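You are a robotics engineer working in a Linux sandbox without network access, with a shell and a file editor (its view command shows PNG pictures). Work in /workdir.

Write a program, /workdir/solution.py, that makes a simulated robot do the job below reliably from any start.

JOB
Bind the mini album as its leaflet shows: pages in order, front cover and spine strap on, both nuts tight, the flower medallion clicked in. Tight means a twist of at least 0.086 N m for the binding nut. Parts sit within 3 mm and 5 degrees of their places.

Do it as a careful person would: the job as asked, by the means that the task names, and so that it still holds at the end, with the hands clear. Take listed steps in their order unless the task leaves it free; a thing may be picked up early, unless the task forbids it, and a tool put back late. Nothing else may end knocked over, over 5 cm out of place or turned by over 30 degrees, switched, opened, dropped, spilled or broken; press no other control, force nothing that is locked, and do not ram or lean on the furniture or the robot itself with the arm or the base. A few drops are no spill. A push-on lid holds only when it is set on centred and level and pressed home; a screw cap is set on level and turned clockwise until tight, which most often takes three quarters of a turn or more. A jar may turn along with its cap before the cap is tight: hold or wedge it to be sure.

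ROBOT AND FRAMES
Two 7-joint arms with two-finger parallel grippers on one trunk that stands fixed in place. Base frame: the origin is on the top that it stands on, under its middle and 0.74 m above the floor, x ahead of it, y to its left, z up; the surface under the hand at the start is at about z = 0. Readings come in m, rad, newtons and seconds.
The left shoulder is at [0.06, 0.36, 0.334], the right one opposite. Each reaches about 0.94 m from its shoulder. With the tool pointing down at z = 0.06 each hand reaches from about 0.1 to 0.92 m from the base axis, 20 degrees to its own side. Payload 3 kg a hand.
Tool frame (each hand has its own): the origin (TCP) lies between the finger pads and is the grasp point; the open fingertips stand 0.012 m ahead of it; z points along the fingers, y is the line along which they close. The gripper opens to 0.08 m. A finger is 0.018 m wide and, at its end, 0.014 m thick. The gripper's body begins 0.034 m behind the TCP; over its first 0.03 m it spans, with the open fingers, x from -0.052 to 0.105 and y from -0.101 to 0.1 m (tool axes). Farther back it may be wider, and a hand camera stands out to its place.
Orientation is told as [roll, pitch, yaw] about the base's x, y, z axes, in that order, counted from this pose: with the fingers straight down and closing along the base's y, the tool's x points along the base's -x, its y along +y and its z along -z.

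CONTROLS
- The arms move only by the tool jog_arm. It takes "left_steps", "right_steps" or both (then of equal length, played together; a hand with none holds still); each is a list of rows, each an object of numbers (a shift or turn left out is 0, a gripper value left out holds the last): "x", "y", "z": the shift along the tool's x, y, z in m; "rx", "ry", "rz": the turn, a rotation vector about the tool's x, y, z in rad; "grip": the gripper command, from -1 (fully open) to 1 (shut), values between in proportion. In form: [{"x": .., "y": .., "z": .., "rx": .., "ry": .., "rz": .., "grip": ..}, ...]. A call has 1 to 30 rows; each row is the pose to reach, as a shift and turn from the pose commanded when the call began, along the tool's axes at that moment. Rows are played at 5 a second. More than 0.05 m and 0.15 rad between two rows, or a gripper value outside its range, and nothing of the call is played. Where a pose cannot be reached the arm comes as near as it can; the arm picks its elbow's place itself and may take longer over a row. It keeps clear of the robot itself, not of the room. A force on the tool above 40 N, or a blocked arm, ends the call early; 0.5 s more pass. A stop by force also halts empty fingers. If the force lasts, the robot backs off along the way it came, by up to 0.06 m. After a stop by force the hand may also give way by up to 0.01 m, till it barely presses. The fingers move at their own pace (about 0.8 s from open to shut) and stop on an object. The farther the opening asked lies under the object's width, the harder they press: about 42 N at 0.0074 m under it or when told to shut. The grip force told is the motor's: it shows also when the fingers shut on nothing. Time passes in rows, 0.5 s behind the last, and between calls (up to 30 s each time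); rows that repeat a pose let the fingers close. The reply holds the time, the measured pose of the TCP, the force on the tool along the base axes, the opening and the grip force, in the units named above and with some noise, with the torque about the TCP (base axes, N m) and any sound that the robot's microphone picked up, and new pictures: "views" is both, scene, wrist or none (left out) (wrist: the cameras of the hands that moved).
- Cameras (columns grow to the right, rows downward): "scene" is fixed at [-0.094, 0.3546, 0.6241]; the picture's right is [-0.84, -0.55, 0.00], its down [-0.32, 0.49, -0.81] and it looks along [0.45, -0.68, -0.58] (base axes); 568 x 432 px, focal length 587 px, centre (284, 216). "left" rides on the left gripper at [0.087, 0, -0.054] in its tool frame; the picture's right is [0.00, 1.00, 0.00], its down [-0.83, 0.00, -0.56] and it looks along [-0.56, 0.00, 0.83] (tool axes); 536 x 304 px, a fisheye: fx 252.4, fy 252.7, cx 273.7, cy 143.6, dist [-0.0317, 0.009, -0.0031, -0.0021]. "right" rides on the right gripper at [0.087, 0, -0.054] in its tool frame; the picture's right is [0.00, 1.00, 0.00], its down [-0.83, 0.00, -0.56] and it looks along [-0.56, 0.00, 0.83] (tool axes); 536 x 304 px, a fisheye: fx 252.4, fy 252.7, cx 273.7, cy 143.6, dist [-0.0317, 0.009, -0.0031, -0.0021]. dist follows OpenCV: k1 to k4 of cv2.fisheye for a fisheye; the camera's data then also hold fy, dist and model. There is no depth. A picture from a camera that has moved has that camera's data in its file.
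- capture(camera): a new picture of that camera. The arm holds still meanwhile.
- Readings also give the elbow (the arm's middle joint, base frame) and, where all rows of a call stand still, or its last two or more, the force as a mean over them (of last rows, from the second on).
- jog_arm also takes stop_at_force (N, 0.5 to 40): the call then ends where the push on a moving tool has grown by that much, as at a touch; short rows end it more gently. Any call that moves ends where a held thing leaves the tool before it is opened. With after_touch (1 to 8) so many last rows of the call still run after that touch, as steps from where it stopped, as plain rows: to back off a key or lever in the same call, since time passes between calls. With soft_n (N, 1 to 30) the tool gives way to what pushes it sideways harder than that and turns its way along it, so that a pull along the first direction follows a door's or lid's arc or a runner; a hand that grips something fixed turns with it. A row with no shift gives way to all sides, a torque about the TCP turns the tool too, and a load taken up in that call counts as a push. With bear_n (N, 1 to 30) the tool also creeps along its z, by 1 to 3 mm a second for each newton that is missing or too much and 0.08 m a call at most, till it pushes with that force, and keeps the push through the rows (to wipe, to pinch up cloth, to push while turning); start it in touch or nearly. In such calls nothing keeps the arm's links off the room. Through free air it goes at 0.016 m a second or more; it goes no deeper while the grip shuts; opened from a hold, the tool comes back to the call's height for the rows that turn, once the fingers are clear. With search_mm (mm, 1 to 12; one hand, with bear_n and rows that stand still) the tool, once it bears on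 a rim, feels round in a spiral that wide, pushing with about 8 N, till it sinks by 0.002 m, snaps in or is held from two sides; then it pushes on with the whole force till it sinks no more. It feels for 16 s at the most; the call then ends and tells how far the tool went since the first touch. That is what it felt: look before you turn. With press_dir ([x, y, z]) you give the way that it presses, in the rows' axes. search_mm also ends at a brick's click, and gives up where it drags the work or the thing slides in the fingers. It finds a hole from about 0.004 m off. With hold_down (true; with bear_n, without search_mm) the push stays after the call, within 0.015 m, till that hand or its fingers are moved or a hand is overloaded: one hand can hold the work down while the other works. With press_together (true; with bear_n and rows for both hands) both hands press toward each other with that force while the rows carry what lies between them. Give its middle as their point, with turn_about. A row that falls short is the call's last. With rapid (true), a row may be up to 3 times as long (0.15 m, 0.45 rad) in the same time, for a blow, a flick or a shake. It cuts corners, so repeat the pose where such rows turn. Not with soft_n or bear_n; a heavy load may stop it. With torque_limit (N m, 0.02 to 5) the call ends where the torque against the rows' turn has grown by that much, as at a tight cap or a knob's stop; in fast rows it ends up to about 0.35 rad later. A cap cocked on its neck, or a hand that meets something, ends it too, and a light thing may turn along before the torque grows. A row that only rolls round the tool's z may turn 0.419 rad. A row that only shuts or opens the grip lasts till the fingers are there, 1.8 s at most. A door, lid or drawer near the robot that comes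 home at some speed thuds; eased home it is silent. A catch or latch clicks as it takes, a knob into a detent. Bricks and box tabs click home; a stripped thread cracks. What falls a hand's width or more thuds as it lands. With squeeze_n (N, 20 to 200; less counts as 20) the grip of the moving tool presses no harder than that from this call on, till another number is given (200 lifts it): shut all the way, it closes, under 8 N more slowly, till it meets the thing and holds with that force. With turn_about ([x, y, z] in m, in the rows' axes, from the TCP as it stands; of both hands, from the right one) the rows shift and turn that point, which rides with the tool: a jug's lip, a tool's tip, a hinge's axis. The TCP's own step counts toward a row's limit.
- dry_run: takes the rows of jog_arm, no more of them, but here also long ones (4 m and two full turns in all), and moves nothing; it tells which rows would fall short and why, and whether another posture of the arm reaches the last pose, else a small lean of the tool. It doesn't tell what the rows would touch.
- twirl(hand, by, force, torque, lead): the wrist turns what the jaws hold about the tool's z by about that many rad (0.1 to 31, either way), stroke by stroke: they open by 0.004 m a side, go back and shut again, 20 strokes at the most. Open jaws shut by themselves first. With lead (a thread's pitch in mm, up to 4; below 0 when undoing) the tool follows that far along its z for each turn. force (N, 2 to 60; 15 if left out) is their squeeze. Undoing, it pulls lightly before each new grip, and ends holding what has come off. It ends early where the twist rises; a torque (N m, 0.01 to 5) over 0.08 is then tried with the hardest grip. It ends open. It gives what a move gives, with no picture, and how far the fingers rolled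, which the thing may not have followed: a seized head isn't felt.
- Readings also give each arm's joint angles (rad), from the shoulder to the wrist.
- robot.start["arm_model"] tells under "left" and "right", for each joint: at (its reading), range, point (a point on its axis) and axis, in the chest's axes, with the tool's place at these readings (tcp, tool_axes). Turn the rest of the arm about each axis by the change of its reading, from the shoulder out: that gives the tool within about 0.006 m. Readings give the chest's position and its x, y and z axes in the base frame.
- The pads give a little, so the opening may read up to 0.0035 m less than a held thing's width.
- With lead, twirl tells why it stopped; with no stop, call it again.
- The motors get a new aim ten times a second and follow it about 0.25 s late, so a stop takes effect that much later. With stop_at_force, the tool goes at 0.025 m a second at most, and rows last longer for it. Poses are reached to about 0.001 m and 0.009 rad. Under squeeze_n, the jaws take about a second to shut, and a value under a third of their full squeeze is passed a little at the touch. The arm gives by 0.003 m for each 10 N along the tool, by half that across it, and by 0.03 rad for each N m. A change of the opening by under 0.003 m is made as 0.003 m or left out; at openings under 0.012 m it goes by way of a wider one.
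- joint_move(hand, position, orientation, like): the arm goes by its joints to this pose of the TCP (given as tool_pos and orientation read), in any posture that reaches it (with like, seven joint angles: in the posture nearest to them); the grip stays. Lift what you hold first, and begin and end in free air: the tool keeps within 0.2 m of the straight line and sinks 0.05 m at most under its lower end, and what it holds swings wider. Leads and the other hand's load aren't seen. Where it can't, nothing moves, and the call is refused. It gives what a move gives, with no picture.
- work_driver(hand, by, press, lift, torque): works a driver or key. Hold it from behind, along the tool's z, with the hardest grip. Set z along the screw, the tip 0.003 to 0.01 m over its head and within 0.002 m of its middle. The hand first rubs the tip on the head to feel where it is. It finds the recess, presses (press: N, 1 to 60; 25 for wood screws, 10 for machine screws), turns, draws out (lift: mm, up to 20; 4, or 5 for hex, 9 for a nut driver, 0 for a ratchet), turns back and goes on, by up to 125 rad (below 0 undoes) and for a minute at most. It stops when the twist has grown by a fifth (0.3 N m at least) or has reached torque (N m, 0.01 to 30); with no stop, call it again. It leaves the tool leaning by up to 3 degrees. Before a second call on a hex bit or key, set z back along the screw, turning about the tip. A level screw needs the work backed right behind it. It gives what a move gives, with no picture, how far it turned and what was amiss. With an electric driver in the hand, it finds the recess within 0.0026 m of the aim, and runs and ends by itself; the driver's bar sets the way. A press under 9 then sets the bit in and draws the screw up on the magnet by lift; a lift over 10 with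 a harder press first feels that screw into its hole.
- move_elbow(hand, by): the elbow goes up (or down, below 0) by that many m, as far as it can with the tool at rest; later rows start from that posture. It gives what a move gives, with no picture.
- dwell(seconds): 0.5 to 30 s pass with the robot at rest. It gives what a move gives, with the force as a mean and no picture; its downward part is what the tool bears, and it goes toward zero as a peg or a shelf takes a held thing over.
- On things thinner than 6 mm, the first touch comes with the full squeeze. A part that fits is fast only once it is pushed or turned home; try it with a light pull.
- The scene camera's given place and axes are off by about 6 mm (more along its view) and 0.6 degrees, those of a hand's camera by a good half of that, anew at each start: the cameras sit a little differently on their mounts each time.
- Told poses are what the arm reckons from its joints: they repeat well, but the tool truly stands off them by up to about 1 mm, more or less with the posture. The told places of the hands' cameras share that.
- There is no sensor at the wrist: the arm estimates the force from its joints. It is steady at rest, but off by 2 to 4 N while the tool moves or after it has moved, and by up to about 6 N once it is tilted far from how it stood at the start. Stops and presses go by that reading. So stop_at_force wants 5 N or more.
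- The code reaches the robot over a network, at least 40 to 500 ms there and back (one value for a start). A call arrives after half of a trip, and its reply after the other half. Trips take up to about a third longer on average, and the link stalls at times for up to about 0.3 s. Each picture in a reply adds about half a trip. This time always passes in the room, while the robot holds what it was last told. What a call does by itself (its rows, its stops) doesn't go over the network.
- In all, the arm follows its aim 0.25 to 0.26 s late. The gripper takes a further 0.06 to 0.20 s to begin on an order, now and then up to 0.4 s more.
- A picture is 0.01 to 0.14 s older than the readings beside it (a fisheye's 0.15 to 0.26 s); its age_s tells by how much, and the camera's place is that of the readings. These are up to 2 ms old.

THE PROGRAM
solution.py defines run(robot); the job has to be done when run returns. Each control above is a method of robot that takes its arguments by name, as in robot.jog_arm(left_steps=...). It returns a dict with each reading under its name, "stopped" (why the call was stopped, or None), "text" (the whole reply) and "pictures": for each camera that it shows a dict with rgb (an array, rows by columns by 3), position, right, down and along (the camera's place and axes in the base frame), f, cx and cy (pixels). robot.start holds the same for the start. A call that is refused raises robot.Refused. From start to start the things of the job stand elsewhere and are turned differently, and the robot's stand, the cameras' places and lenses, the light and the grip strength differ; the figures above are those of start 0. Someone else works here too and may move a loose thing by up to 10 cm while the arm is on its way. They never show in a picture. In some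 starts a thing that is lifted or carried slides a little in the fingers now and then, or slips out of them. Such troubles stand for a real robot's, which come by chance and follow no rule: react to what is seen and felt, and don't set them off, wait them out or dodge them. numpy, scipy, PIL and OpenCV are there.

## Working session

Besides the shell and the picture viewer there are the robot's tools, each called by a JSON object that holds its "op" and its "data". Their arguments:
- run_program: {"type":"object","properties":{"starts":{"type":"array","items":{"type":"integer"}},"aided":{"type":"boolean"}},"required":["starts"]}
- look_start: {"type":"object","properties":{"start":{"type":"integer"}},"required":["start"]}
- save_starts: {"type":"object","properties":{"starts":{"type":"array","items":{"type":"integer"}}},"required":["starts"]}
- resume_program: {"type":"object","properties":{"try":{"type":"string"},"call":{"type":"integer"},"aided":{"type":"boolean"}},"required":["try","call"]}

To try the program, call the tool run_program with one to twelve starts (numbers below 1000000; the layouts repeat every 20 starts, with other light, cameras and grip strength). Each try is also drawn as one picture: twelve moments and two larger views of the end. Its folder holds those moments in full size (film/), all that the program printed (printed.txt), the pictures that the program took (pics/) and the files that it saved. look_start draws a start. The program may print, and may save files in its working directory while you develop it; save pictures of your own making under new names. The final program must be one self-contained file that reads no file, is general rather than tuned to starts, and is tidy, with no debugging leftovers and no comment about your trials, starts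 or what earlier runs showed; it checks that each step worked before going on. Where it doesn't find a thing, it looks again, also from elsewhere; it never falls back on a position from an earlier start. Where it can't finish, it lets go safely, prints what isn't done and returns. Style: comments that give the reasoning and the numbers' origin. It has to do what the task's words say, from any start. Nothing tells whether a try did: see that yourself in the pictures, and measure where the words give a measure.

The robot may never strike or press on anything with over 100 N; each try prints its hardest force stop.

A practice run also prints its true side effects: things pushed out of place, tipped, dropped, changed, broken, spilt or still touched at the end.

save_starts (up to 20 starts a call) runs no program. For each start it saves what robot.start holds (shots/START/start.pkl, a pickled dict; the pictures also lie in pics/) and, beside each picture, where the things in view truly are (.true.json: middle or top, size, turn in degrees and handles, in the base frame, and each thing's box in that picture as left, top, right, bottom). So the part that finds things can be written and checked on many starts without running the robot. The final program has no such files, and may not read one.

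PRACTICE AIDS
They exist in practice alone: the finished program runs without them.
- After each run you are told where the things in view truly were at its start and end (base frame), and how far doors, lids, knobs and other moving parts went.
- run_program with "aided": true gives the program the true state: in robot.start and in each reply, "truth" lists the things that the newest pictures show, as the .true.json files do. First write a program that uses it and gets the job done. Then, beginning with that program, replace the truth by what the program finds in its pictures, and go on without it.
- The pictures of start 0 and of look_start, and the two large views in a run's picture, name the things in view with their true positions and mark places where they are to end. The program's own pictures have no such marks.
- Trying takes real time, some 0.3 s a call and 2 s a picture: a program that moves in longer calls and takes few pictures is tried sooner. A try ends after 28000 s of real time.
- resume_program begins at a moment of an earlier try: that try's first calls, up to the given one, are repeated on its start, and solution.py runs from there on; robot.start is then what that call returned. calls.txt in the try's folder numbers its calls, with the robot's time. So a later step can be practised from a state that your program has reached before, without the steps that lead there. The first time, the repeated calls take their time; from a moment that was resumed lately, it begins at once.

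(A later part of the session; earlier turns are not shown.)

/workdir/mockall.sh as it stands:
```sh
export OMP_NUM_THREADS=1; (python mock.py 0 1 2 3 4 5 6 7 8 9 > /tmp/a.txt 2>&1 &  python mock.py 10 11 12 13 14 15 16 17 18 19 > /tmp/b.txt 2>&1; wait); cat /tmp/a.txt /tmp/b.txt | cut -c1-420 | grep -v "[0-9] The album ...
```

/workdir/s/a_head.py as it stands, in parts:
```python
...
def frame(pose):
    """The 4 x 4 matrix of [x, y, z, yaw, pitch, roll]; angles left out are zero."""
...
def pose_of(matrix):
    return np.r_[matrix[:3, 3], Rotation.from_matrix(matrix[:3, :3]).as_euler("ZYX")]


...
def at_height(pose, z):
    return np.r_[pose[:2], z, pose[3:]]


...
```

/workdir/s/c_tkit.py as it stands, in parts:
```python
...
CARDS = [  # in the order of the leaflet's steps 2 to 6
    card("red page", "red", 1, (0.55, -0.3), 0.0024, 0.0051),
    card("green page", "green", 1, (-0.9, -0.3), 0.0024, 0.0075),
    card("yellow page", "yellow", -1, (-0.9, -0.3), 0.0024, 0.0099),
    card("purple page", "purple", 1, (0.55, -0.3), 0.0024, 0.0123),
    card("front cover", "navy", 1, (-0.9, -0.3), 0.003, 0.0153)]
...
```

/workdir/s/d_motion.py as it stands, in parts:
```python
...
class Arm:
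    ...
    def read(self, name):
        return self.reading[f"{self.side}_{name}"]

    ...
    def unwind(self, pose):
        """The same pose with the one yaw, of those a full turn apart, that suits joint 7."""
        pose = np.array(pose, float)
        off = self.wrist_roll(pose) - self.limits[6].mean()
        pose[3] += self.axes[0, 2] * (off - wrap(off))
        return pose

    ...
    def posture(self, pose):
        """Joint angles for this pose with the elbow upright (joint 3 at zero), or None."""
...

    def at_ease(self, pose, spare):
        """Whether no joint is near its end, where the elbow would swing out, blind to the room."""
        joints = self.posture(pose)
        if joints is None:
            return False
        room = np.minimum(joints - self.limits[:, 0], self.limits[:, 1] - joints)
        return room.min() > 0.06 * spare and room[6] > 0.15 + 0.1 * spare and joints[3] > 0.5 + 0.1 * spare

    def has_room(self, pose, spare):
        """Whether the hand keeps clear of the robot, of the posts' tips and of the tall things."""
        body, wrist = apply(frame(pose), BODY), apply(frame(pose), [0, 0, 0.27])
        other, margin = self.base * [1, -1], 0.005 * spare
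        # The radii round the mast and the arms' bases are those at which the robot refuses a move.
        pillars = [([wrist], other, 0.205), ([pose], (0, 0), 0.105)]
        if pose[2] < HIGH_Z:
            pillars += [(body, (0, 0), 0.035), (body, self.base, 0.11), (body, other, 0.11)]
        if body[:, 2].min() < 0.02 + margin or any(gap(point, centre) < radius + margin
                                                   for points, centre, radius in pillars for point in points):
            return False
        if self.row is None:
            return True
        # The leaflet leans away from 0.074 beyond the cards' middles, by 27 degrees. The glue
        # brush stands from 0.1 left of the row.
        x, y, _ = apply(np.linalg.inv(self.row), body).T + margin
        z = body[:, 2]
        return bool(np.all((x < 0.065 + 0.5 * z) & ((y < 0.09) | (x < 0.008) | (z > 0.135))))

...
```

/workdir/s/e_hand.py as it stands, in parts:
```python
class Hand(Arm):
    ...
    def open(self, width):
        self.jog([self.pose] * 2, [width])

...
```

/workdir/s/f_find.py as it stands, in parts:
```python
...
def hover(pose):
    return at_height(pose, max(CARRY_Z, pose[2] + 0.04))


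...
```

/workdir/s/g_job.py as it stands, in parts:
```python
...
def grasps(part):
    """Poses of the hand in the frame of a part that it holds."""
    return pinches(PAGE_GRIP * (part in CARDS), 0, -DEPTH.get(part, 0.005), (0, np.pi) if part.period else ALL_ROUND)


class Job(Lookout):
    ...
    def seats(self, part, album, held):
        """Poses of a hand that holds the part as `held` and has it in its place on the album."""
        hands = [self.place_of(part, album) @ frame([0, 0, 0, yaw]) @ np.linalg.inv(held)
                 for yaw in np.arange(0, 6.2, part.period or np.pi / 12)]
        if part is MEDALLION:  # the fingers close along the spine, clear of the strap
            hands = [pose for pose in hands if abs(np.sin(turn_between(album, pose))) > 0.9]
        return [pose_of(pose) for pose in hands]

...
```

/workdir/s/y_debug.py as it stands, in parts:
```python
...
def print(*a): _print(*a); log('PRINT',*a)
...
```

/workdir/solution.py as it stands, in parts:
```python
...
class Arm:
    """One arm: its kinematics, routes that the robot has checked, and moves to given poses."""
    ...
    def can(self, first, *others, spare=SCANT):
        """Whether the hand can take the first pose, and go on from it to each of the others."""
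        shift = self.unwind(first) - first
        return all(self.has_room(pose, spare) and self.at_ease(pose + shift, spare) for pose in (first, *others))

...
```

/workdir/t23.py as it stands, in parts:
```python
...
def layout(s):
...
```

```bash
cd /workdir && python - <<'EOF'
p='s/d_motion.py'; t=open(p).read()
old=t[t.index("    def at_ease(self"):t.index("    def has_room(self")]
new='''    def at_ease(self, pose, spare):
        """Whether no joint is near its end, where the elbow would swing out, blind to the room;
        nor the elbow near straight, nor the wrist near flipping over."""
        joints = self.posture(pose)
        if joints is None:
            return False
        room = np.minimum(joints - self.limits[:, 0], self.limits[:, 1] - joints)
        return (room.min() > 0.06 * spare and room[6] > 0.15 + 0.1 * spare
                and joints[3] > 0.5 + 0.1 * spare and abs(joints[4]) < 1.4 - 0.3 * spare)

'''
t=t.replace(old,new); open(p,'w').write(t)
EOF
for d in 0 0.6 -1.2; do echo DRIFT $d; DRIFT=$d bash mockall.sh | cut -c1-360; done; python t23.py | cut -c1-220
```

```text
DRIFT 0
L0 3s elbow -0.412 slide [0.02, -0.0, 0.0] | The album is bound.
L7 2s elbow -0.394 NOIK[ 0.2  -0.1   0.05 -1.34 -0.25  0.  ] | The album is bound.
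L9 3s elbow -0.369 slide [0.02, 0.02, -0.0] | The album is bound.
L12 2s elbow -0.360 NOIK[ 0.14 -0.12  0.05 -1.36 -0.25  0.  ] | The album is bound.
L14 10s elbow -0.461 slide [0.1, 0.04, 0.9] | loadswing r binding nut | The album is bound.
L19 2s elbow -0.400 loadswing l flower medallion | The album is bound.
DRIFT 0.6
L0 3s elbow -0.422 slide [0.02, -0.0, 0.0] | The album is bound.
L7 2s elbow -0.394 NOIK[ 0.2  -0.1   0.05 -1.34 -0.25  0.  ] | The album is bound.
L9 4s elbow -0.431 slide [0.02, 0.02, -0.0] | The album is bound.
L12 2s elbow -0.360 NOIK[ 0.14 -0.12  0.05 -1.36 -0.25  0.  ] | The album is bound.
L14 11s elbow -0.501 slide [0.1, 0.04, 0.9] | loadswing r binding nut | The album is bound.
L19 3s elbow -0.400 loadswing l flower medallion | The album is bound.
DRIFT -1.2
L0 3s elbow -0.407 slide [0.02, -0.0, 0.0] | The album is bound.
L7 2s elbow -0.394 NOIK[ 0.2  -0.1   0.05 -1.34 -0.25  0.  ] | The album is bound.
L9 3s elbow -0.369 slide [0.02, 0.02, -0.0] | The album is bound.
L12 3s elbow -0.360 NOIK[ 0.14 -0.12  0.05 -1.36 -0.25  0.  ] | The album is bound.
L14 10s elbow -0.456 slide [0.1, 0.04, 0.9] | loadswing r binding nut | The album is bound.
L19 2s elbow -0.400 loadswing l flower medallion | The album is bound.
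L 0 SLIDE ('left', array([ 0.3 , -0.24,  0.06,  0.12,  0.  ,  0.  ])) by [0.02 0.   0.  ] 0.7s red:r2/-0.25 gre:l2 yel:l2 pur:l2 fro:l2 spi:l25 bin:l-143/-0.25 bin:l-143/-0.35 flo:l-5 S:l-173 S:l-173
L 1 0.0s red:l2 gre:l2 yel:l2 pur:l2 fro:l2 spi:l7 bin:l-97/-0.25 bin:l-105/-0.25 flo:l7 S:l-12 S:l-12
L 2 0.1s red:l0 gre:l0 yel:l0 pur:l0 fro:l0 spi:l21 bin:l-46/-0.25 bin:l-76/-0.25 flo:l6 S:l-184 S:l-184
L 3 0.0s red:l0 gre:l0 yel:l0 pur:l0 fro:l0 spi:l-7 bin:l4 bin:l4 flo:l-7 S:l-24 S:l-24
L 4 0.1s red:l3 gre:l3 yel:l3 pur:l3 fro:l3 spi:l28 bin:l1 bin:l1 flo:l-2 S:r13 S:l-167
L 5 0.1s red:l2 gre:l2 yel:l2 pur:l2 fro:l2 spi:r-3 bin:l-51/-0.25 bin:l-65/-0.25 flo:l-3 S:l-12 S:l-192
L 6 0.1s red:l2 gre:l2 yel:l2 pur:l2 fro:l2 spi:l-10 bin:l-84/-0.25 bin:l-114/-0.25 flo:l5 S:r29 S:l-151
L 7 0.1s red:l-2 gre:l-2 yel:l-2 pur:l-2 fro:l-2 spi:l-36 bin:l-105/-0.25 bin:l-93/-0.25 flo:l-6 S:r-2 S:l-182
L 8 0.1s red:l3 gre:l3 yel:l3 pur:l3 fro:l3 spi:r-3 bin:l-61/-0.25 bin:l-95/-0.25 flo:l-3 S:r8 S:r8
L 9 SLIDE ('left', array([ 0.22, -0.07,  0.06, -0.03,  0.  ,  0.  ])) by [0.02 0.02 0.  ] 1.0s red:r-2 gre:r-2 yel:r-2 pur:r-2 fro:r-2 spi:r-26 bin:l3 bin:l-110/-0.25 flo:l4 S:l-107 S:l-107
L10 0.1s red:l0 gre:l0 yel:l0 pur:l0 fro:l0 spi:l21 bin:l-104/-0.25 bin:l-119/-0.25 flo:l6 S:l-178 S:l-178
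L11 0.0s red:l-1 gre:l-1 yel:l-1 pur:l-1 fro:l-1 spi:r8 bin:l-102/-0.25 bin:l-116/-0.25 flo:l-7 S:l-25 S:l-25
L12 0.1s red:l-1 gre:l-1 yel:l-1 pur:l-1 fro:l-1 spi:r160/-0.25 bin:l-89/-0.25 bin:l-93/-0.25 flo:l85/-0.25 S:l-108 S:l-108
L13 0.1s red:l2 gre:l2 yel:l2 pur:l2 fro:l2 spi:l154/-0.25 bin:l-38/-0.25 bin:l-80/-0.35 flo:l4 S:l-162 S:r18
L14 SLIDE ('left', array([ 0.25, -0.29,  0.07, -1.64, -0.25,  0.  ])) by [0.1  0.04 0.9 ] 7.2s red:r-3/0.30 gre:l-3 yel:r-3/0.30 pur:l-3 fro:l-3 spi:l27 bin:r-57/0.55 bin:r-59/0.55 flo:l-3 S:l-42 S:l-42
L15 0.1s red:l0 gre:l0 yel:l0 pur:l0 fro:l0 spi:l4 bin:l-101/-0.25 bin:l-126/-0.25 flo:l5 S:l-5 S:l-185
L16 0.0s red:l4 gre:l4 yel:l4 pur:l4 fro:l4 spi:l4 bin:l6 bin:l6 flo:l3 S:l-9 S:l-9
L17 0.1s red:l3 gre:l3 yel:l3 pur:l3 fro:l3 spi:l-14 bin:l3 bin:l3 flo:l1 S:r1 S:l-179
L18 0.1s red:l-1 gre:l-1 yel:l-1 pur:l-1 fro:l-1 spi:r17 bin:l7 bin:l-98/-0.25 flo:l2 S:r8 S:l-172
L19 0.1s red:l-4 gre:l-4 yel:l-4 pur:l-4 fro:l-4 spi:r-20 bin:l-49/-0.25 bin:l-94/-0.25 flo:l85/-0.25 S:r10 S:l-170
```

```bash
cd /workdir && cat > t31.py <<'EOF'
from t23 import *
Arm.at_ease0=Arm.at_ease
J=layout(14); R=J.right
for A in ([.33,-.284,0,-1.64],[.33,-.26,0,-1.64],[.31,-.22,0,-1.64],[.33,-.284,0,-1.2],[.31,-.284,0,-.74]):
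  J.album=frame(A); print(A)
  for g in grasps(CARDS[0]):
    q=pose_of(J.leads[CARDS[0]][0]@g)
    if not R.can(q,hover(q)): continue
    s=R.unwind(J.seats(CARDS[0],J.album,np.linalg.inv(g))[0])
    P=[R.posture(x) for x in (s,at_height(s,.04),hover(s),at_height(s,.105))]
    print('  yaw %.0f pitch %.2f'%(s[3]*57.3,s[4]),[None if p is None else np.round(p[[3,4,5]],2).tolist() for p in P],R.has_room(s,1))
EOF
python t31.py | cut -c1-200
```

```text
[0.33, -0.284, 0, -1.64]
  yaw -94 pitch 0.00 [[3.0, -0.0, -0.16], [3.04, -0.0, -0.04], [3.06, 0.0, 0.07], [3.09, 0.0, 0.27]] True
  yaw -94 pitch 0.30 [[2.8, 1.82, 0.28], [2.87, 1.65, 0.27], [2.94, 1.44, 0.27], [3.05, 1.02, 0.32]] True
  yaw -94 pitch 0.55 [[2.83, 1.74, 0.54], [2.88, 1.64, 0.53], [2.93, 1.52, 0.53], [3.01, 1.3, 0.56]] False
[0.33, -0.26, 0, -1.64]
  yaw -94 pitch 0.00 [[2.98, -0.0, -0.14], [3.02, -0.0, -0.03], [3.04, 0.0, 0.08], [3.07, 0.0, 0.27]] True
  yaw -94 pitch 0.30 [[2.78, 1.87, 0.27], [2.85, 1.7, 0.26], [2.92, 1.49, 0.26], [3.03, 1.08, 0.3]] True
  yaw -94 pitch 0.55 [[2.81, 1.82, 0.53], [2.87, 1.72, 0.52], [2.92, 1.61, 0.51], [3.0, 1.38, 0.52]] False
[0.31, -0.22, 0, -1.64]
  yaw -94 pitch 0.00 [[2.98, -0.0, -0.14], [3.02, -0.0, -0.03], [3.04, 0.0, 0.08], [3.07, 0.0, 0.27]] True
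  yaw -94 pitch 0.30 [[2.77, 2.02, 0.25], [2.84, 1.86, 0.23], [2.91, 1.66, 0.22], [3.04, 1.21, 0.24]] True
  yaw -94 pitch 0.55 [[2.82, 2.0, 0.53], [2.87, 1.91, 0.5], [2.93, 1.8, 0.48], [3.01, 1.57, 0.46]] False
[0.33, -0.284, 0, -1.2]
  yaw -69 pitch 0.00 [[3.0, -0.0, -0.16], [3.04, -0.0, -0.05], [3.07, 0.0, 0.07], [3.1, 0.0, 0.27]] True
  yaw -69 pitch 0.30 [[2.82, 1.41, 0.3], [2.89, 1.22, 0.32], [2.95, 1.02, 0.35], [3.02, 0.73, 0.46]] True
  yaw -69 pitch 0.55 [[2.79, 1.26, 0.57], [2.84, 1.16, 0.59], [2.88, 1.05, 0.62], [2.94, 0.89, 0.71]] False
[0.31, -0.284, 0, -0.74]
  yaw -42 pitch 0.00 [[3.06, -0.0, -0.22], [3.1, -0.0, -0.09], [3.13, 0.0, 0.04], [3.16, 0.0, 0.27]] True
  yaw -42 pitch 0.30 [[2.88, 1.08, 0.31], [2.94, 0.87, 0.35], [2.99, 0.69, 0.41], [3.03, 0.48, 0.56]] True
  yaw -42 pitch 0.55 [[2.81, 0.85, 0.59], [2.84, 0.76, 0.64], [2.87, 0.68, 0.7], [2.9, 0.57, 0.82]] False
```

```bash
cd /workdir && ls s/ && wc -l s/*.py && cat mk.sh && cat s/a_head.py s/d_motion.py
```

```text
a_head.py
b_view.py
c_shapes.py
c_tkit.py
d_motion.py
e_hand.py
f_find.py
g_job.py
h_run.py
y_debug.py
z_0.py
z_1.py
z_2.py
z_3.py
z_4.py
z_5.py
   73 s/a_head.py
   49 s/b_view.py
  168 s/c_shapes.py
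  161 s/c_tkit.py
  256 s/d_motion.py
  110 s/e_hand.py
  188 s/f_find.py
  462 s/g_job.py
   23 s/h_run.py
   92 s/y_debug.py
    0 s/z_0.py
   12 s/z_1.py
    8 s/z_2.py
   15 s/z_3.py
   48 s/z_4.py
   27 s/z_5.py
 1692 total
#!/bin/bash
cd /workdir
cat s/[a-h]_*.py s/y_debug.py $1 > solution.py
cat >> solution.py <<'X'

_run=run
def run(robot):
    import traceback
    try: _run(robot)
    except Exception: log(traceback.format_exc()); _print('FAILED',traceback.format_exc()[-300:])
X
"""Bind the mini album: pages in the leaflet's order, front cover, strap, two nuts, medallion.

Lengths are metres, angles radians, all in the base frame unless said otherwise. A hand's pose is
[x, y, z, yaw, pitch, roll]; at yaw 0 the hand camera rides behind the fingers and looks along +x.
A positive pitch lifts the camera side. A part's pose is a 4 x 4 matrix.
"""
from contextlib import suppress
from dataclasses import dataclass
from itertools import chain, groupby, islice, product

import cv2
import numpy as np
from scipy.spatial.transform import Rotation

MM = 0.001


class Trouble(Exception):
    """A step did not work out; the text says which."""


def frame(pose):
    """The 4 x 4 matrix of [x, y, z, yaw, pitch, roll]; angles left out are zero."""
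    pose = np.r_[pose, np.zeros(6 - len(pose))]
    matrix = np.eye(4)
    matrix[:3, :3] = Rotation.from_euler("ZYX", pose[3:]).as_matrix()
    matrix[:3, 3] = pose[:3]
    return matrix


def pose_of(matrix):
    return np.r_[matrix[:3, 3], Rotation.from_matrix(matrix[:3, :3]).as_euler("ZYX")]


def apply(matrix, points):
    return np.asarray(points) @ matrix[:3, :3].T + matrix[:3, 3]


def wrap(angle):
    return (angle + np.pi) % (2 * np.pi) - np.pi


def at_height(pose, z):
    return np.r_[pose[:2], z, pose[3:]]


def turned(pose, angle):
    return pose + np.array([0, 0, 0, angle, 0, 0])


def gap(a, b):
    """Distance of two places as seen from above."""
    return float(np.hypot(a[0] - b[0], a[1] - b[1]))


def level(pose, z):
    """The frame at the same place and yaw, level and at height z."""
    x, y, _, yaw, _, _ = pose_of(pose)
    return frame([x, y, z, yaw])


def apart(a, b):
    """Distance of two frames as seen from above."""
    return gap(a[:2, 3], b[:2, 3])


def turn_between(a, b):
    return pose_of(np.linalg.inv(a) @ b)[3]


def tilt_of(pose):
    return np.arccos(min(1, pose[2, 2]))


# ---------------------------------------------------------------------------------------- arms

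TOOL_AXES = np.diag([-1.0, 1.0, -1.0])  # the tool's axes at yaw = pitch = roll = 0
CARRY_Z = 0.065  # a held part clears the tallest kit part (0.035) and has little way to fall
LOW_Z = 0.135  # up to here the upper arm does not lean far back
HIGH_Z = 0.17  # fingertips clear the glue brush (0.122) of the kit next door
WALL_Y = -0.535  # the nearest that the side wall comes; the hand spans 0.1, the elbow 0.095
TIPS = 0.012  # the fingertips stand this far ahead of the TCP
TOUCH = 8  # N; the force reading is off by up to 4 N in motion
# Shares of the safety margins. A plan keeps all of them, so that it still holds when things have
# shifted by some millimetres.
AMPLE, SCANT = 1.0, 0.25
# Lowest corners of the camera and of the gripper's body, from the robot's data sheet; the body's
# rounded front counts as 0.01 less.
BODY = np.array([[-0.105, 0, 0.042], [-0.05, 0.05, 0.04], [-0.05, -0.05, 0.04],
                 [0, 0.1, 0.034], [0, -0.1, 0.034], [0.042, 0, 0.034]])


class Arm:
    """One arm: its kinematics, routes that the robot has checked, and moves to given poses."""

    def __init__(self, robot, side):
        self.robot, self.side, self.reading = robot, side, robot.start
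        model = robot.start["arm_model"][side]
        chest = np.array(robot.start["chest position"])
        self.zero, self.limits = np.array(model["at"]), np.array(model["range"])
        self.axes, self.pivots = np.array(model["axis"]), np.array(model["point"]) + chest
        self.tcp, self.tool = np.array(model["tcp"]) + chest, np.array(model["tool_axes"]).T
        self.base = self.pivots[0, :2]
        self.row = None  # frame of the leftmost card on the rails, once it has been seen
        self.load = None  # the part in the fingers
        self.pose = self.unwind(self.measured())  # the commanded pose, which rows start from

    def read(self, name):
        return self.reading[f"{self.side}_{name}"]

    def measured(self):
        return np.r_[self.read("tool_pos"), self.read("orientation")[::-1]]

    # ----- what the arm can do

    def wrist_roll(self, pose):
        """Joint 7 for this pose, with the elbow upright and the tool about vertical."""
        away = pose[:2] - self.base
        return self.axes[0, 2] * (np.arctan2(away[1], away[0]) - pose[3])

    def unwind(self, pose):
        """The same pose with the one yaw, of those a full turn apart, that suits joint 7."""
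        pose = np.array(pose, float)
        off = self.wrist_roll(pose) - self.limits[6].mean()
        pose[3] += self.axes[0, 2] * (off - wrap(off))
        return pose

    def forward(self, joints):
        """TCP, tool axes, and each joint's axis and pivot at these joint angles."""
        turns = Rotation.from_rotvec(self.axes * (joints - self.zero)[:, None]).as_matrix()
        turn, shift, axes, pivots = np.eye(3), np.zeros(3), [], []
        for axis, pivot, own in zip(self.axes, self.pivots, turns):
            axes.append(turn @ axis)
            pivots.append(turn @ pivot + shift)
            shift, turn = turn @ (pivot - own @ pivot) + shift, turn @ own
        return turn @ self.tcp + shift, turn @ self.tool, np.array(axes), np.array(pivots)

    def posture(self, pose):
        """Joint angles for this pose with the elbow upright (joint 3 at zero), or None."""
        roll = self.wrist_roll(pose)
        joints = np.array([roll + self.axes[0, 2] * pose[3], 0.3, 0, 2.0, 0, 1.0, roll])
        wanted, free = frame(pose)[:3, :3] @ TOOL_AXES, [0, 1, 3, 4, 5, 6]
        for _ in range(25):
            tcp, tool, axes, pivots = self.forward(joints)
            miss = np.r_[pose[:3] - tcp, Rotation.from_matrix(wanted @ tool.T).as_rotvec()]
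            if np.linalg.norm(miss) < 2 * MM:
                return joints
            jacobian = np.c_[np.cross(axes, tcp - pivots), axes].T[:, free]
            step = np.linalg.solve(jacobian.T @ jacobian + 1e-4 * np.eye(6), jacobian.T @ miss)
            joints[free] += step * min(1, 0.5 / np.abs(step).max())
        return None

    def at_ease(self, pose, spare):
        """Whether no joint is near its end, where the elbow would swing out, blind to the room;
        nor the elbow near straight, nor the wrist near flipping over."""
        joints = self.posture(pose)
        if joints is None:
            return False
        room = np.minimum(joints - self.limits[:, 0], self.limits[:, 1] - joints)
        return (room.min() > 0.06 * spare and room[6] > 0.15 + 0.1 * spare
                and joints[3] > 0.5 + 0.1 * spare and abs(joints[4]) < 1.4 - 0.3 * spare)

    def has_room(self, pose, spare):
        """Whether the hand keeps clear of the robot, of the posts' tips and of the tall things."""
        body, wrist = apply(frame(pose), BODY), apply(frame(pose), [0, 0, 0.27])
        other, margin = self.base * [1, -1], 0.005 * spare
        # The radii round the mast and the arms' bases are those at which the robot refuses a move.
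        pillars = [([wrist], other, 0.205), ([pose], (0, 0), 0.105)]
        if pose[2] < HIGH_Z:
            pillars += [(body, (0, 0), 0.035), (body, self.base, 0.11), (body, other, 0.11)]
        if body[:, 2].min() < 0.02 + margin or any(gap(point, centre) < radius + margin
                                                   for points, centre, radius in pillars for point in points):
            return False
        if self.row is None:
            return True
        # The leaflet leans away from 0.074 beyond the cards' middles, by 27 degrees. The glue
        # brush stands from 0.1 left of the row.
        x, y, _ = apply(np.linalg.inv(self.row), body).T + margin
        z = body[:, 2]
        return bool(np.all((x < 0.065 + 0.5 * z) & ((y < 0.09) | (x < 0.008) | (z > 0.135))))

    def can(self, first, *others, spare=SCANT):
        """Whether the hand can take the first pose, and go on from it to each of the others."""
        shift = self.unwind(first) - first
        return all(self.has_room(pose, spare) and self.at_ease(pose + shift, spare) for pose in (first, *others))

    # ----- moves

    def rows(self, poses):
        """Rows for jog_arm; a turn keeps growing beyond half a turn instead of flipping."""
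        axes = frame(self.pose)[:3, :3] @ TOOL_AXES
        rows, last = [], np.zeros(3)
        for pose in poses:
            turn = Rotation.from_matrix(axes.T @ frame(pose)[:3, :3] @ TOOL_AXES).as_rotvec()
            other = turn * (1 - 2 * np.pi / max(np.linalg.norm(turn), 1e-9))
            last = min(turn, other, key=lambda t: np.linalg.norm(t - last))
            values = np.r_[axes.T @ (pose[:3] - self.pose[:3]), last]
            rows.append(dict(zip(("x", "y", "z", "rx", "ry", "rz"), map(float, values))))
        return rows

    def drive(self, control, goal, **arguments):
        """Call a control that moves the hand; returns whether it got to the goal without a stop."""
        try:
            self.reading = control(**arguments)
        except self.robot.Refused as refusal:
            raise Trouble(f"the robot refuses a move: {refusal}") from refusal
        # A press may leave the tool some millimetres short of its aim, but never sideways.
        done = not self.reading["stopped"] and gap(self.measured(), goal) < 6 * MM
        done = done and abs(self.measured()[2] - goal[2]) < 15 * MM
        self.pose = np.array(goal, float) if done else self.unwind(self.measured())
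        return done

    def jog(self, poses, openings=(), **options):
        """Play up to 30 poses, the first ones with these openings (None keeps the last)."""
        rows = self.rows(poses)
        for row, opening in zip(rows, openings):
            if opening is not None:
                row["grip"] = float(np.clip(1 - 2 * opening / 0.08, -1, 1))
        return self.drive(self.robot.jog_arm, poses[-1], **{self.side + "_steps": rows}, **options)

    def move(self, *goals, step=0.04, opening=None, **options):
        """Straight moves through the goals, in rows of at most `step` and 0.13 rad."""
        poses, last = [], self.pose
        for goal in goals:
            change = np.array(goal) - last
            count = int(np.ceil(max(np.linalg.norm(change[:3]) / step, np.linalg.norm(change[3:]) / 0.13)))
            poses += [last + change * (i + 1) / count for i in range(count)]
            last = np.array(goal, float)
        poses.append(last)
        return all(self.jog(poses[i:i + 30], [opening], **options) for i in range(0, len(poses), 30))

    # ----- routes

    def clear(self, poses):
        """The robot's own word on whether it can follow these poses without meeting itself."""
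        try:
            reply = self.robot.dry_run(**{self.side + "_steps": self.rows(poses)})
        except self.robot.Refused:
            return False
        return "fall short" not in reply["text"]

    def ways(self, goal, z):
        """Ways to the goal: up to z, across and down. They differ in where the hand turns, and in
        how far they bulge away from the mast and from the arm's own base."""
        a, b = at_height(self.pose, max(self.pose[2], z)), at_height(goal, max(goal[2], z))
        for wide, bulge, (begin, end) in product((0, 0.05), (0, 0.06), ((0.5, 1), (0.25, 0.75), (0.25, 0.5))):
            # The hand is 0.2 m wide, so it turns on the part of the way that is farther from the
            # leaflets, which stand beyond the pages.
            if a[0] < b[0]:
                begin, end = 1 - end, 1 - begin
            radius = min(0.33, gap(a, self.base), gap(b, self.base)) + wide
            way = [a]
            for part in (0.25, 0.5, 0.75):
                place = a[:3] + part * (b[:3] - a[:3])
                place[0] += np.clip(0.27 - place[0], 0, bulge)  # never up to the pages
                away = place[:2] - self.base
                place[:2] = self.base + away * max(1, radius / np.linalg.norm(away))
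                share = np.clip((part - begin) / (end - begin), 0, 1)
                way.append(np.r_[place, a[3:] + share * (b[3:] - a[3:])])
            yield way + [b, goal]

    def arrive(self, done):
        if not done:
            raise Trouble(f"the {self.side} hand stopped on its way ({self.reading['stopped']})")
        return True

    def glide(self, goal, opening):
        """Go by rows, as low as may be."""
        for way in self.ways(goal, np.clip(max(self.pose[2], goal[2]), CARRY_Z, HIGH_Z)):
            if self.can(*way[:0:-1]) and self.clear(way):
                return self.arrive(self.move(*way, opening=opening))
        return False

    def sweeps_clear(self, first, last):
        """Whether the arm has room as its joints go straight from one posture to another.

        Neither hand nor elbow may bulge toward the wall, and the hand has to stay about upright.
        """
        poses, elbows = [], []
        for joints in np.linspace(first, last, 12):
            tcp, tool, _, pivots = self.forward(joints)
            poses.append(np.r_[tcp, Rotation.from_matrix(tool @ TOOL_AXES).as_euler("ZYX")])
            elbows.append(pivots[3, 1])
        _, y, z, _, pitch, roll = np.transpose(poses)
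        limits = ((y, WALL_Y + 0.15, 0.02), (np.array(elbows), WALL_Y + 0.115, 0.005), (z, CARRY_Z, 0.005),
                  (-np.hypot(pitch, roll), 0, 0.2))
        return (all(values.min() > min(least, values[0], values[-1]) - slack for values, least, slack in limits)
                and all(self.has_room(pose, 0) for pose in poses[1:]))

    def gates(self, pose, heights):
        """Where a swing may begin or end: at a high pose itself, else over it at one of these
        heights. There the hand is best level, and 0.32 from the base, where it can be."""
        if pose[2] > LOW_Z:
            gates = [pose, at_height(pose, pose[2] + 0.06)]
        else:
            away = pose[:2] - self.base
            outer = np.r_[self.base + away * max(1, 0.32 / np.linalg.norm(away)), pose[2:4], 0, 0]
            gates = [at_height(gate, max(z, pose[2])) for gate in (outer, pose) for z in heights]
        return [gate for gate in gates if self.can(gate, (gate + pose) / 2)]

    def swing(self, goal, opening):
        """Go by the joints, which sets the elbow upright. The last stretch is left to rows, as low
        down the wrist is nearly straight and the robot may choose quite another posture."""
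        ends = self.gates(goal, (HIGH_Z, LOW_Z))
        for start in self.gates(self.pose, (0.105, LOW_Z)) if ends else ():
            self.arrive(self.move(start))
            for end in ends:
                if self.sweeps_clear(self.read("joint angles"), self.posture(end)):
                    self.arrive(self.drive(self.robot.joint_move, end, hand=self.side, position=end[:3].tolist(),
                                           orientation=wrap(end[:2:-1]).tolist(), like=self.posture(end).tolist()))
                    return self.arrive(self.move(goal, opening=opening))
        return False

    def travel(self, goal, opening=None):
        """Go to a pose by a checked route; returns False if there is none.

        Under rows joint 3 drifts wherever the upper arm passes the vertical. That does no harm
        while the hand stays low, but when it then rises the elbow goes out toward the wall.
        """
        goal = self.unwind(goal)
        drifted = abs(self.read("joint angles")[2]) > 0.5 and self.load is None and gap(self.pose, goal) > 0.1
        high = max(self.pose[2], goal[2]) > LOW_Z
        routes = (self.swing, self.glide) if drifted or high else (self.glide, self.swing)
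        return self.can(goal) and any(route(goal, opening) for route in routes)

    def park(self):
        """Out of the other arm's way: high up, straight ahead of the own shoulder."""
        home = np.r_[0.40, self.base[1], 0.5, 0, 0, 0]
        return np.linalg.norm(self.pose - home) < 0.01 or self.travel(home)
```

```bash
cd /workdir && cat s/e_hand.py s/f_find.py
```

```text
class Hand(Arm):
    """An arm with its camera and gripper."""

    def __init__(self, robot, side, leads):
        super().__init__(robot, side)
        self.leads = leads  # where loose parts may lie; the hand adds those that it lets go
        self.mount = np.zeros(6)  # the camera's error on its mount; see calibrate
        self.held = None  # the load's pose in the hand's frame
        self.origin = None  # and where it was taken from
        self.snapped = False  # whether a snap was heard during one of its moves

    def drive(self, control, goal, **arguments):
        done = super().drive(control, goal, **arguments)
        self.snapped = self.snapped or "snap" in self.reading["text"]
        self.check_load()
        return done

    def check_load(self):
        part = self.load
        if part and not self.grips(part):
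            self.let_go(part.thickness)
            raise Trouble(f"the {part.name} has slipped out of the fingers")

    def look(self):
        # A picture is up to 0.26 s old, so the arm has to be at rest for a moment first.
        self.reading = self.robot.dwell(seconds=0.5)
        self.check_load()
        return View(self.robot.capture(camera=self.side)["pictures"][self.side], self.measured(), self.mount)

    def calibrate(self, sightings):
        """Find the mount at which each card stays in one place, level and at its known height.

        `sightings` maps a card to a list of (view, pose).
        """
        cards = [(frame(np.r_[pose_of(seen[0][1])[:2], part.rest, pose_of(seen[0][1])[3]]),
                  [view for view, _ in seen], [part.shape.matches(view, pose) for view, pose in seen])
                 for part, seen in sightings.items()]
        views = {view for _, seen_in, _ in cards for view in seen_in}

        def residuals(x):
            for view in views:
                view.remount(x[:6])
            return np.concatenate([misfit(seen_in, found, pose @ frame(change))
                                   for (pose, seen_in, found), change in zip(cards, x[6:].reshape(-1, 4))])

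        # The data sheet puts the mount's error at some 4 mm and 6 mrad.
        self.mount = solve(residuals, [0.004] * 3 + [0.006] * 3 + [0.02, 0.02, 0.0001, 0.1] * len(cards))[:6]

    def approach(self, goal, *lifts):
        """Come down in steps to the last of these heights over the goal.

        Joint friction leaves the hand up to 0.7 mm off, much the same while it keeps moving one
        way, so each step makes up for the error of the one before.
        """
        bias = np.zeros(6)
        for lift in lifts:
            aim = self.unwind(at_height(goal, goal[2] + lift))
            if not self.move(aim - bias, step=0.015, stop_at_force=TOUCH):
                raise Trouble("the hand met something on its way down")
            bias += wrap(self.measured() - aim)
        return self.unwind(goal) - bias

    def rise(self, z=CARRY_Z):
        if self.pose[2] < z:
            self.move(at_height(self.pose, min(z, self.pose[2] + 0.012)), step=0.004)
            self.move(at_height(self.pose, z), step=0.02)

    def shut(self, squeeze):
        self.jog([self.pose] * 4, [0], squeeze_n=squeeze)

    def open(self, width):
        self.jog([self.pose] * 2, [width])

    def let_go(self, z):
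        """Open the fingers, and note that their load should now lie under them at height z."""
        part, self.load = self.load, None
        self.leads[part].insert(0, level(frame(self.measured()) @ self.held, z))
        self.open(part.opening)
        self.rise()

    def grips(self, part):
        """Whether the fingers press, at an opening that suits this part; the pads give by 1 to 3.5 mm."""
        return abs(self.read("opening") + MM - part.width) < 0.003 and self.read("finger_force") > 8

    def see_load(self, view, state="carried"):
        """Measure the part in the fingers anew; returns its pose.

        The camera tells a small part's direction well and its distance poorly, so `state` says
        how it can have moved: "taken" (to the middle between the fingers), "carried" (down) or
        "pushed" (up, or for the strap: tipped by a post).
        """
        part = self.load
        tips = (0, 0.07, -0.07, 0.16, -0.16, 0.3, -0.3)
        if part in CARDS:
            spread, moves = [0.005, 0.002, 0.004, 0.05, 0.1, 0.02], [(z, tip) for tip in tips for z in (0, -0.003, 0.003)]
        elif state == "taken":
            spread, moves = [0.0005, 0.002, 0.0005] + [FIXED] * 3, [(0, 0)]
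        elif state == "pushed" and part is STRAP:
            spread, moves = [FIXED] * 4 + [0.1, FIXED], [(0, tip) for tip in tips]
        else:
            spread, moves = [FIXED, FIXED, 0.003] + [FIXED] * 3, [(z * MM, 0) for z in (0, -2.5, 2.5, -5, 5)]
        last = view.hand @ self.held
        shape = IN_HAND.get(part, part.shape)
        pose, share = shape.best_fit([view], [last @ frame([0, 0, z, 0, tip]) for z, tip in moves], spread)
        if share < 0.4:
            return last
        self.held = np.linalg.inv(view.hand) @ pose
        return pose

# ------------------------------------------------------------------------------ finding things

LOOSE = [0.005, 0.005, 0.004, 0.1, 0.02, 0.02]  # how far off a card's first sighting may be
FLAT = [0.005, 0.005, 0.0003, 0.1, 0.002, 0.002]  # the same for one that is known to lie flat
# Hand poses (x, y, z, yaw, pitch) from which the left camera covers the top before the robot.
LEFT_VIEWS = [(0.30, 0.06, 0.2, 0, 0.5), (0.35, 0, 0.18, 0, 0.15), (0.35, -0.25, 0.18, 0, 0.15),
              (0.29, -0.27, 0.2, 0, 0.5), (0.28, -0.1, 0.2, 0, 0.5), (0.29, -0.15, 0.19, -1.5, 0.2),
              (0.22, -0.12, 0.19, -2.7, 0.2)]
# The right camera's are counted from the y of the rightmost card, as a wall may stand beyond it.
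RIGHT_VIEWS = [(0.33, 0.06, 0.2, 0, 0.5), (0.35, 0.16, 0.18, 0, 0.15), (0.33, 0.28, 0.19, 0, 0.35),
               (0.3, 0.3, 0.19, 1.4, 0.2)]


def hover(pose):
    return at_height(pose, max(CARRY_Z, pose[2] + 0.04))


class Lookout:
    """Both hands, and what their cameras have found."""

    def __init__(self, robot):
        self.robot = robot
        self.leads = {}  # for each loose part: where it may lie, likeliest first
        self.hands = self.left, self.right = [Hand(robot, side, self.leads) for side in ("left", "right")]
        self.album = None  # the album's frame, on the table
        self.top = BACK  # the card that lies uppermost on it
        self.bound = 0  # how many nuts are tight; they go on in the order of POSTS
        self.boards = []  # points on the kit's boards
        self.views = []
        self.viewpoints = {self.left: LEFT_VIEWS}

    def reach(self, hand, pose, opening=None):
        """Bring a hand to a pose, with the other one parked; returns whether there is a way."""
        other = self.right if hand is self.left else self.left
        return hand.can(pose) and other.park() and hand.travel(pose, opening)

    def go(self, hand, pose, opening=None):
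        if not self.reach(hand, pose, opening):
            raise Trouble(f"the {hand.side} hand has no way to {np.round(pose[:4], 2).tolist()}")

    def look_round(self, hand, poses):
        for pose in poses:
            if self.reach(hand, np.r_[pose, 0], 0.08):
                yield hand.look()

    @staticmethod
    def scan(views, part, z):
        """Sightings of a part in wide views: (merit, view, pose), best first."""
        return sorted(((merit, view, pose) for view in views
                       for merit, pose in locate(view, part, (0.3, view.place[1]), (0.24, 0.3), z)),
                      key=lambda sighting: -sighting[0])

    def first_look(self, hand):
        """Look round with one hand, and calibrate its camera on the cards that it sees."""
        views, sightings = list(self.look_round(hand, self.viewpoints[hand])), {}
        for part in [BACK] + CARDS:
            seen = [(view, pose) for merit, view, pose in self.scan(views, part, part.rest) if merit > 1.8]
            seen = [(view, pose) for view, pose in seen
                    if apart(pose, seen[0][1]) < 0.011 and abs(turn_between(pose, seen[0][1])) < 0.1]
            if seen:
                sightings[part] = seen
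        if not sightings:
            raise Trouble(f"the {hand.side} camera sees no card")
        hand.calibrate(sightings)
        for view in views:
            view.remount(hand.mount)
        self.views += views
        for part, ((view, pose), *_) in sightings.items():
            self.leads.setdefault(part, [part.shape.fit([view], pose, LOOSE)[0]])

    def survey(self):
        for hand in self.hands:
            hand.park()
        self.first_look(self.left)
        row = sorted((self.leads[part][0] for part in CARDS if part in self.leads), key=lambda pose: pose[1, 3])
        if not row:
            raise Trouble("the pages are not to be found")
        for hand in self.hands:
            hand.row = row[-1]
        self.viewpoints[self.right] = np.add(RIGHT_VIEWS, [0, row[0][1, 3], 0, 0, 0])
        self.first_look(self.right)
        back = next(chain(self.leads.pop(BACK, []), self.search(BACK, self.left.row[:2, 3])), None)
        if back is None:
            raise Trouble("the back cover is not to be found")
        self.album = level(back, 0)
        for part in (STRAP, MEDALLION, NUT):
            leads = []
            for _, _, pose in self.scan(self.views, part, part.rest):
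                if all(apart(pose, other) > 0.012 for other in leads):
                    leads.append(pose)
            self.leads[part] = leads[:4]
        self.boards = [pose[:3, 3] for part, leads in self.leads.items() for pose in leads[:1 + (part is NUT)]]

    def views_round(self, place):
        """New pictures from all viewpoints, those nearest to the place first."""
        for hand in self.hands:
            yield from self.look_round(hand, sorted(self.viewpoints[hand], key=lambda pose: gap(pose, place)))

    def search(self, part, near):
        """Look for a part again, on the top or where the kit presents it; yields what may be it."""
        for view in self.views_round(near):
            seen = [sighting for z in (part.thickness, part.rest) for sighting in self.scan([view], part, z)]
            poses = [pose for _, _, pose in sorted(seen, key=lambda sighting: -sighting[0])]
            yield from [pose for pose in poses if self.is_loose(part, pose)][:2]

    def is_loose(self, part, pose):
        return part is not NUT or all(gap(pose[:2, 3], apply(self.album, post)) > 0.012
                                      for post in POSTS[:self.bound])

    def sight(self, view, part, lead):
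        """The likeliest sighting of the part around a lead, or None."""
        # On the album the strap shows no dark holes, as the posts fill them.
        allowance = 0.4 * (part is STRAP and apart(lead, self.album) < 0.03)
        for z in (lead[2, 3], part.thickness, part.rest):
            found = [(merit - 4 * apart(pose, lead), pose)
                     for merit, pose in locate(view, part, lead[:2, 3], (0.15, 0.15), z, allowance)
                     if self.is_loose(part, pose)]
            if found:
                pose = max(found, key=lambda sighting: sighting[0])[1]
                if part.period < 4:  # of the yaws at which it looks the same, keep the lead's
                    turn = turn_between(pose, lead)
                    pose = pose @ frame([0, 0, 0, np.round(turn / part.period) * part.period if part.period else turn])
                return pose
        return None

    def sightings(self, hand, over, part, lead):
        """Close sightings (view, pose) of a part: from over it, from beside it, from higher up."""
        for shift in ((0, 0, 0), (0, 0.05, 0), (0, -0.05, 0), (0, 0, 0.05)):
            if self.reach(hand, np.r_[apply(frame(over[:4]), shift), over[3:]], part.opening):
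                view = hand.look()
                pose = self.sight(view, part, lead)
                if pose is not None:
                    lead = pose
                    yield view, pose

    @staticmethod
    def measure(part, sightings):
        """A small part's pose from two sightings, or None if they do not show that part."""
        turn = 0.1 if part.period else FIXED
        tilts = {MEDALLION: [0.3, 0.3], STRAP: [0.1, FIXED]}.get(part, [FIXED, FIXED])
        pose, share = part.shape.triangulate(sightings, [0.01, 0.01, 0.01, turn, *tilts])
        if len(sightings) < 2 or share < 0.5 or not part.thickness - 0.004 < pose[2, 3] < 0.05:
            return None
        if tilt_of(pose) > 0.13:
            return pose
        # That it lies level is surer than the small tilt which two pictures tell.
        views = [view for view, _ in sightings]
        return part.shape.fit(views, level(pose, pose[2, 3]), [0.002, 0.002, 0.002, turn, FIXED, FIXED])[0]

    def look_at_album(self, hand, yaw):
        """A close picture of the whole album, from beside it if a long load would hide it."""
        sides = (0.09, -0.09) if hand.load and hand.load.period else (0, 0.05, -0.05)
        for turn, side, ahead in product((0, -0.6, 0.6, -1.2, 1.2), sides, (0.02, 0)):
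            stand = apply(frame(np.r_[self.album[:3, 3], yaw + turn]), [ahead, side, CARRY_Z])
            if self.reach(hand, np.r_[stand, yaw + turn, 0, 0]):
                return hand.look()
        raise Trouble("the album cannot be looked at")

    def see_album(self, view):
        """Measure the album by its top card."""
        last = level(self.album, self.top.seat)
        guesses = [level(pose, self.top.seat) for _, pose in
                   locate(view, self.top, last[:2, 3], (0.16, 0.16), self.top.seat)]
        pose, share = self.top.shape.best_fit([view], guesses + [last], FLAT)
        if share < 0.5:
            raise Trouble("the album is not where it was")
        self.album = level(pose, 0)

    def find_album(self, hand, yaw):
        """Look at the album, and again from the right place if it has been moved."""
        for _ in range(3):
            last, view = self.album, self.look_at_album(hand, yaw)
            self.see_album(view)
            if apart(last, self.album) < 0.02:
                return view
        raise Trouble("the album keeps moving")

    def search_album(self):
        """Look for the album where it was, then all round. A fallen part may hide it."""
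        for hand in sorted(self.hands, key=lambda hand: hand.pose[2]):  # the one at work first
            with suppress(Trouble):
                self.find_album(hand, 0)
                return
        for view in self.views_round(self.album[:2, 3]):
            with suppress(Trouble):
                self.see_album(view)
                return
```

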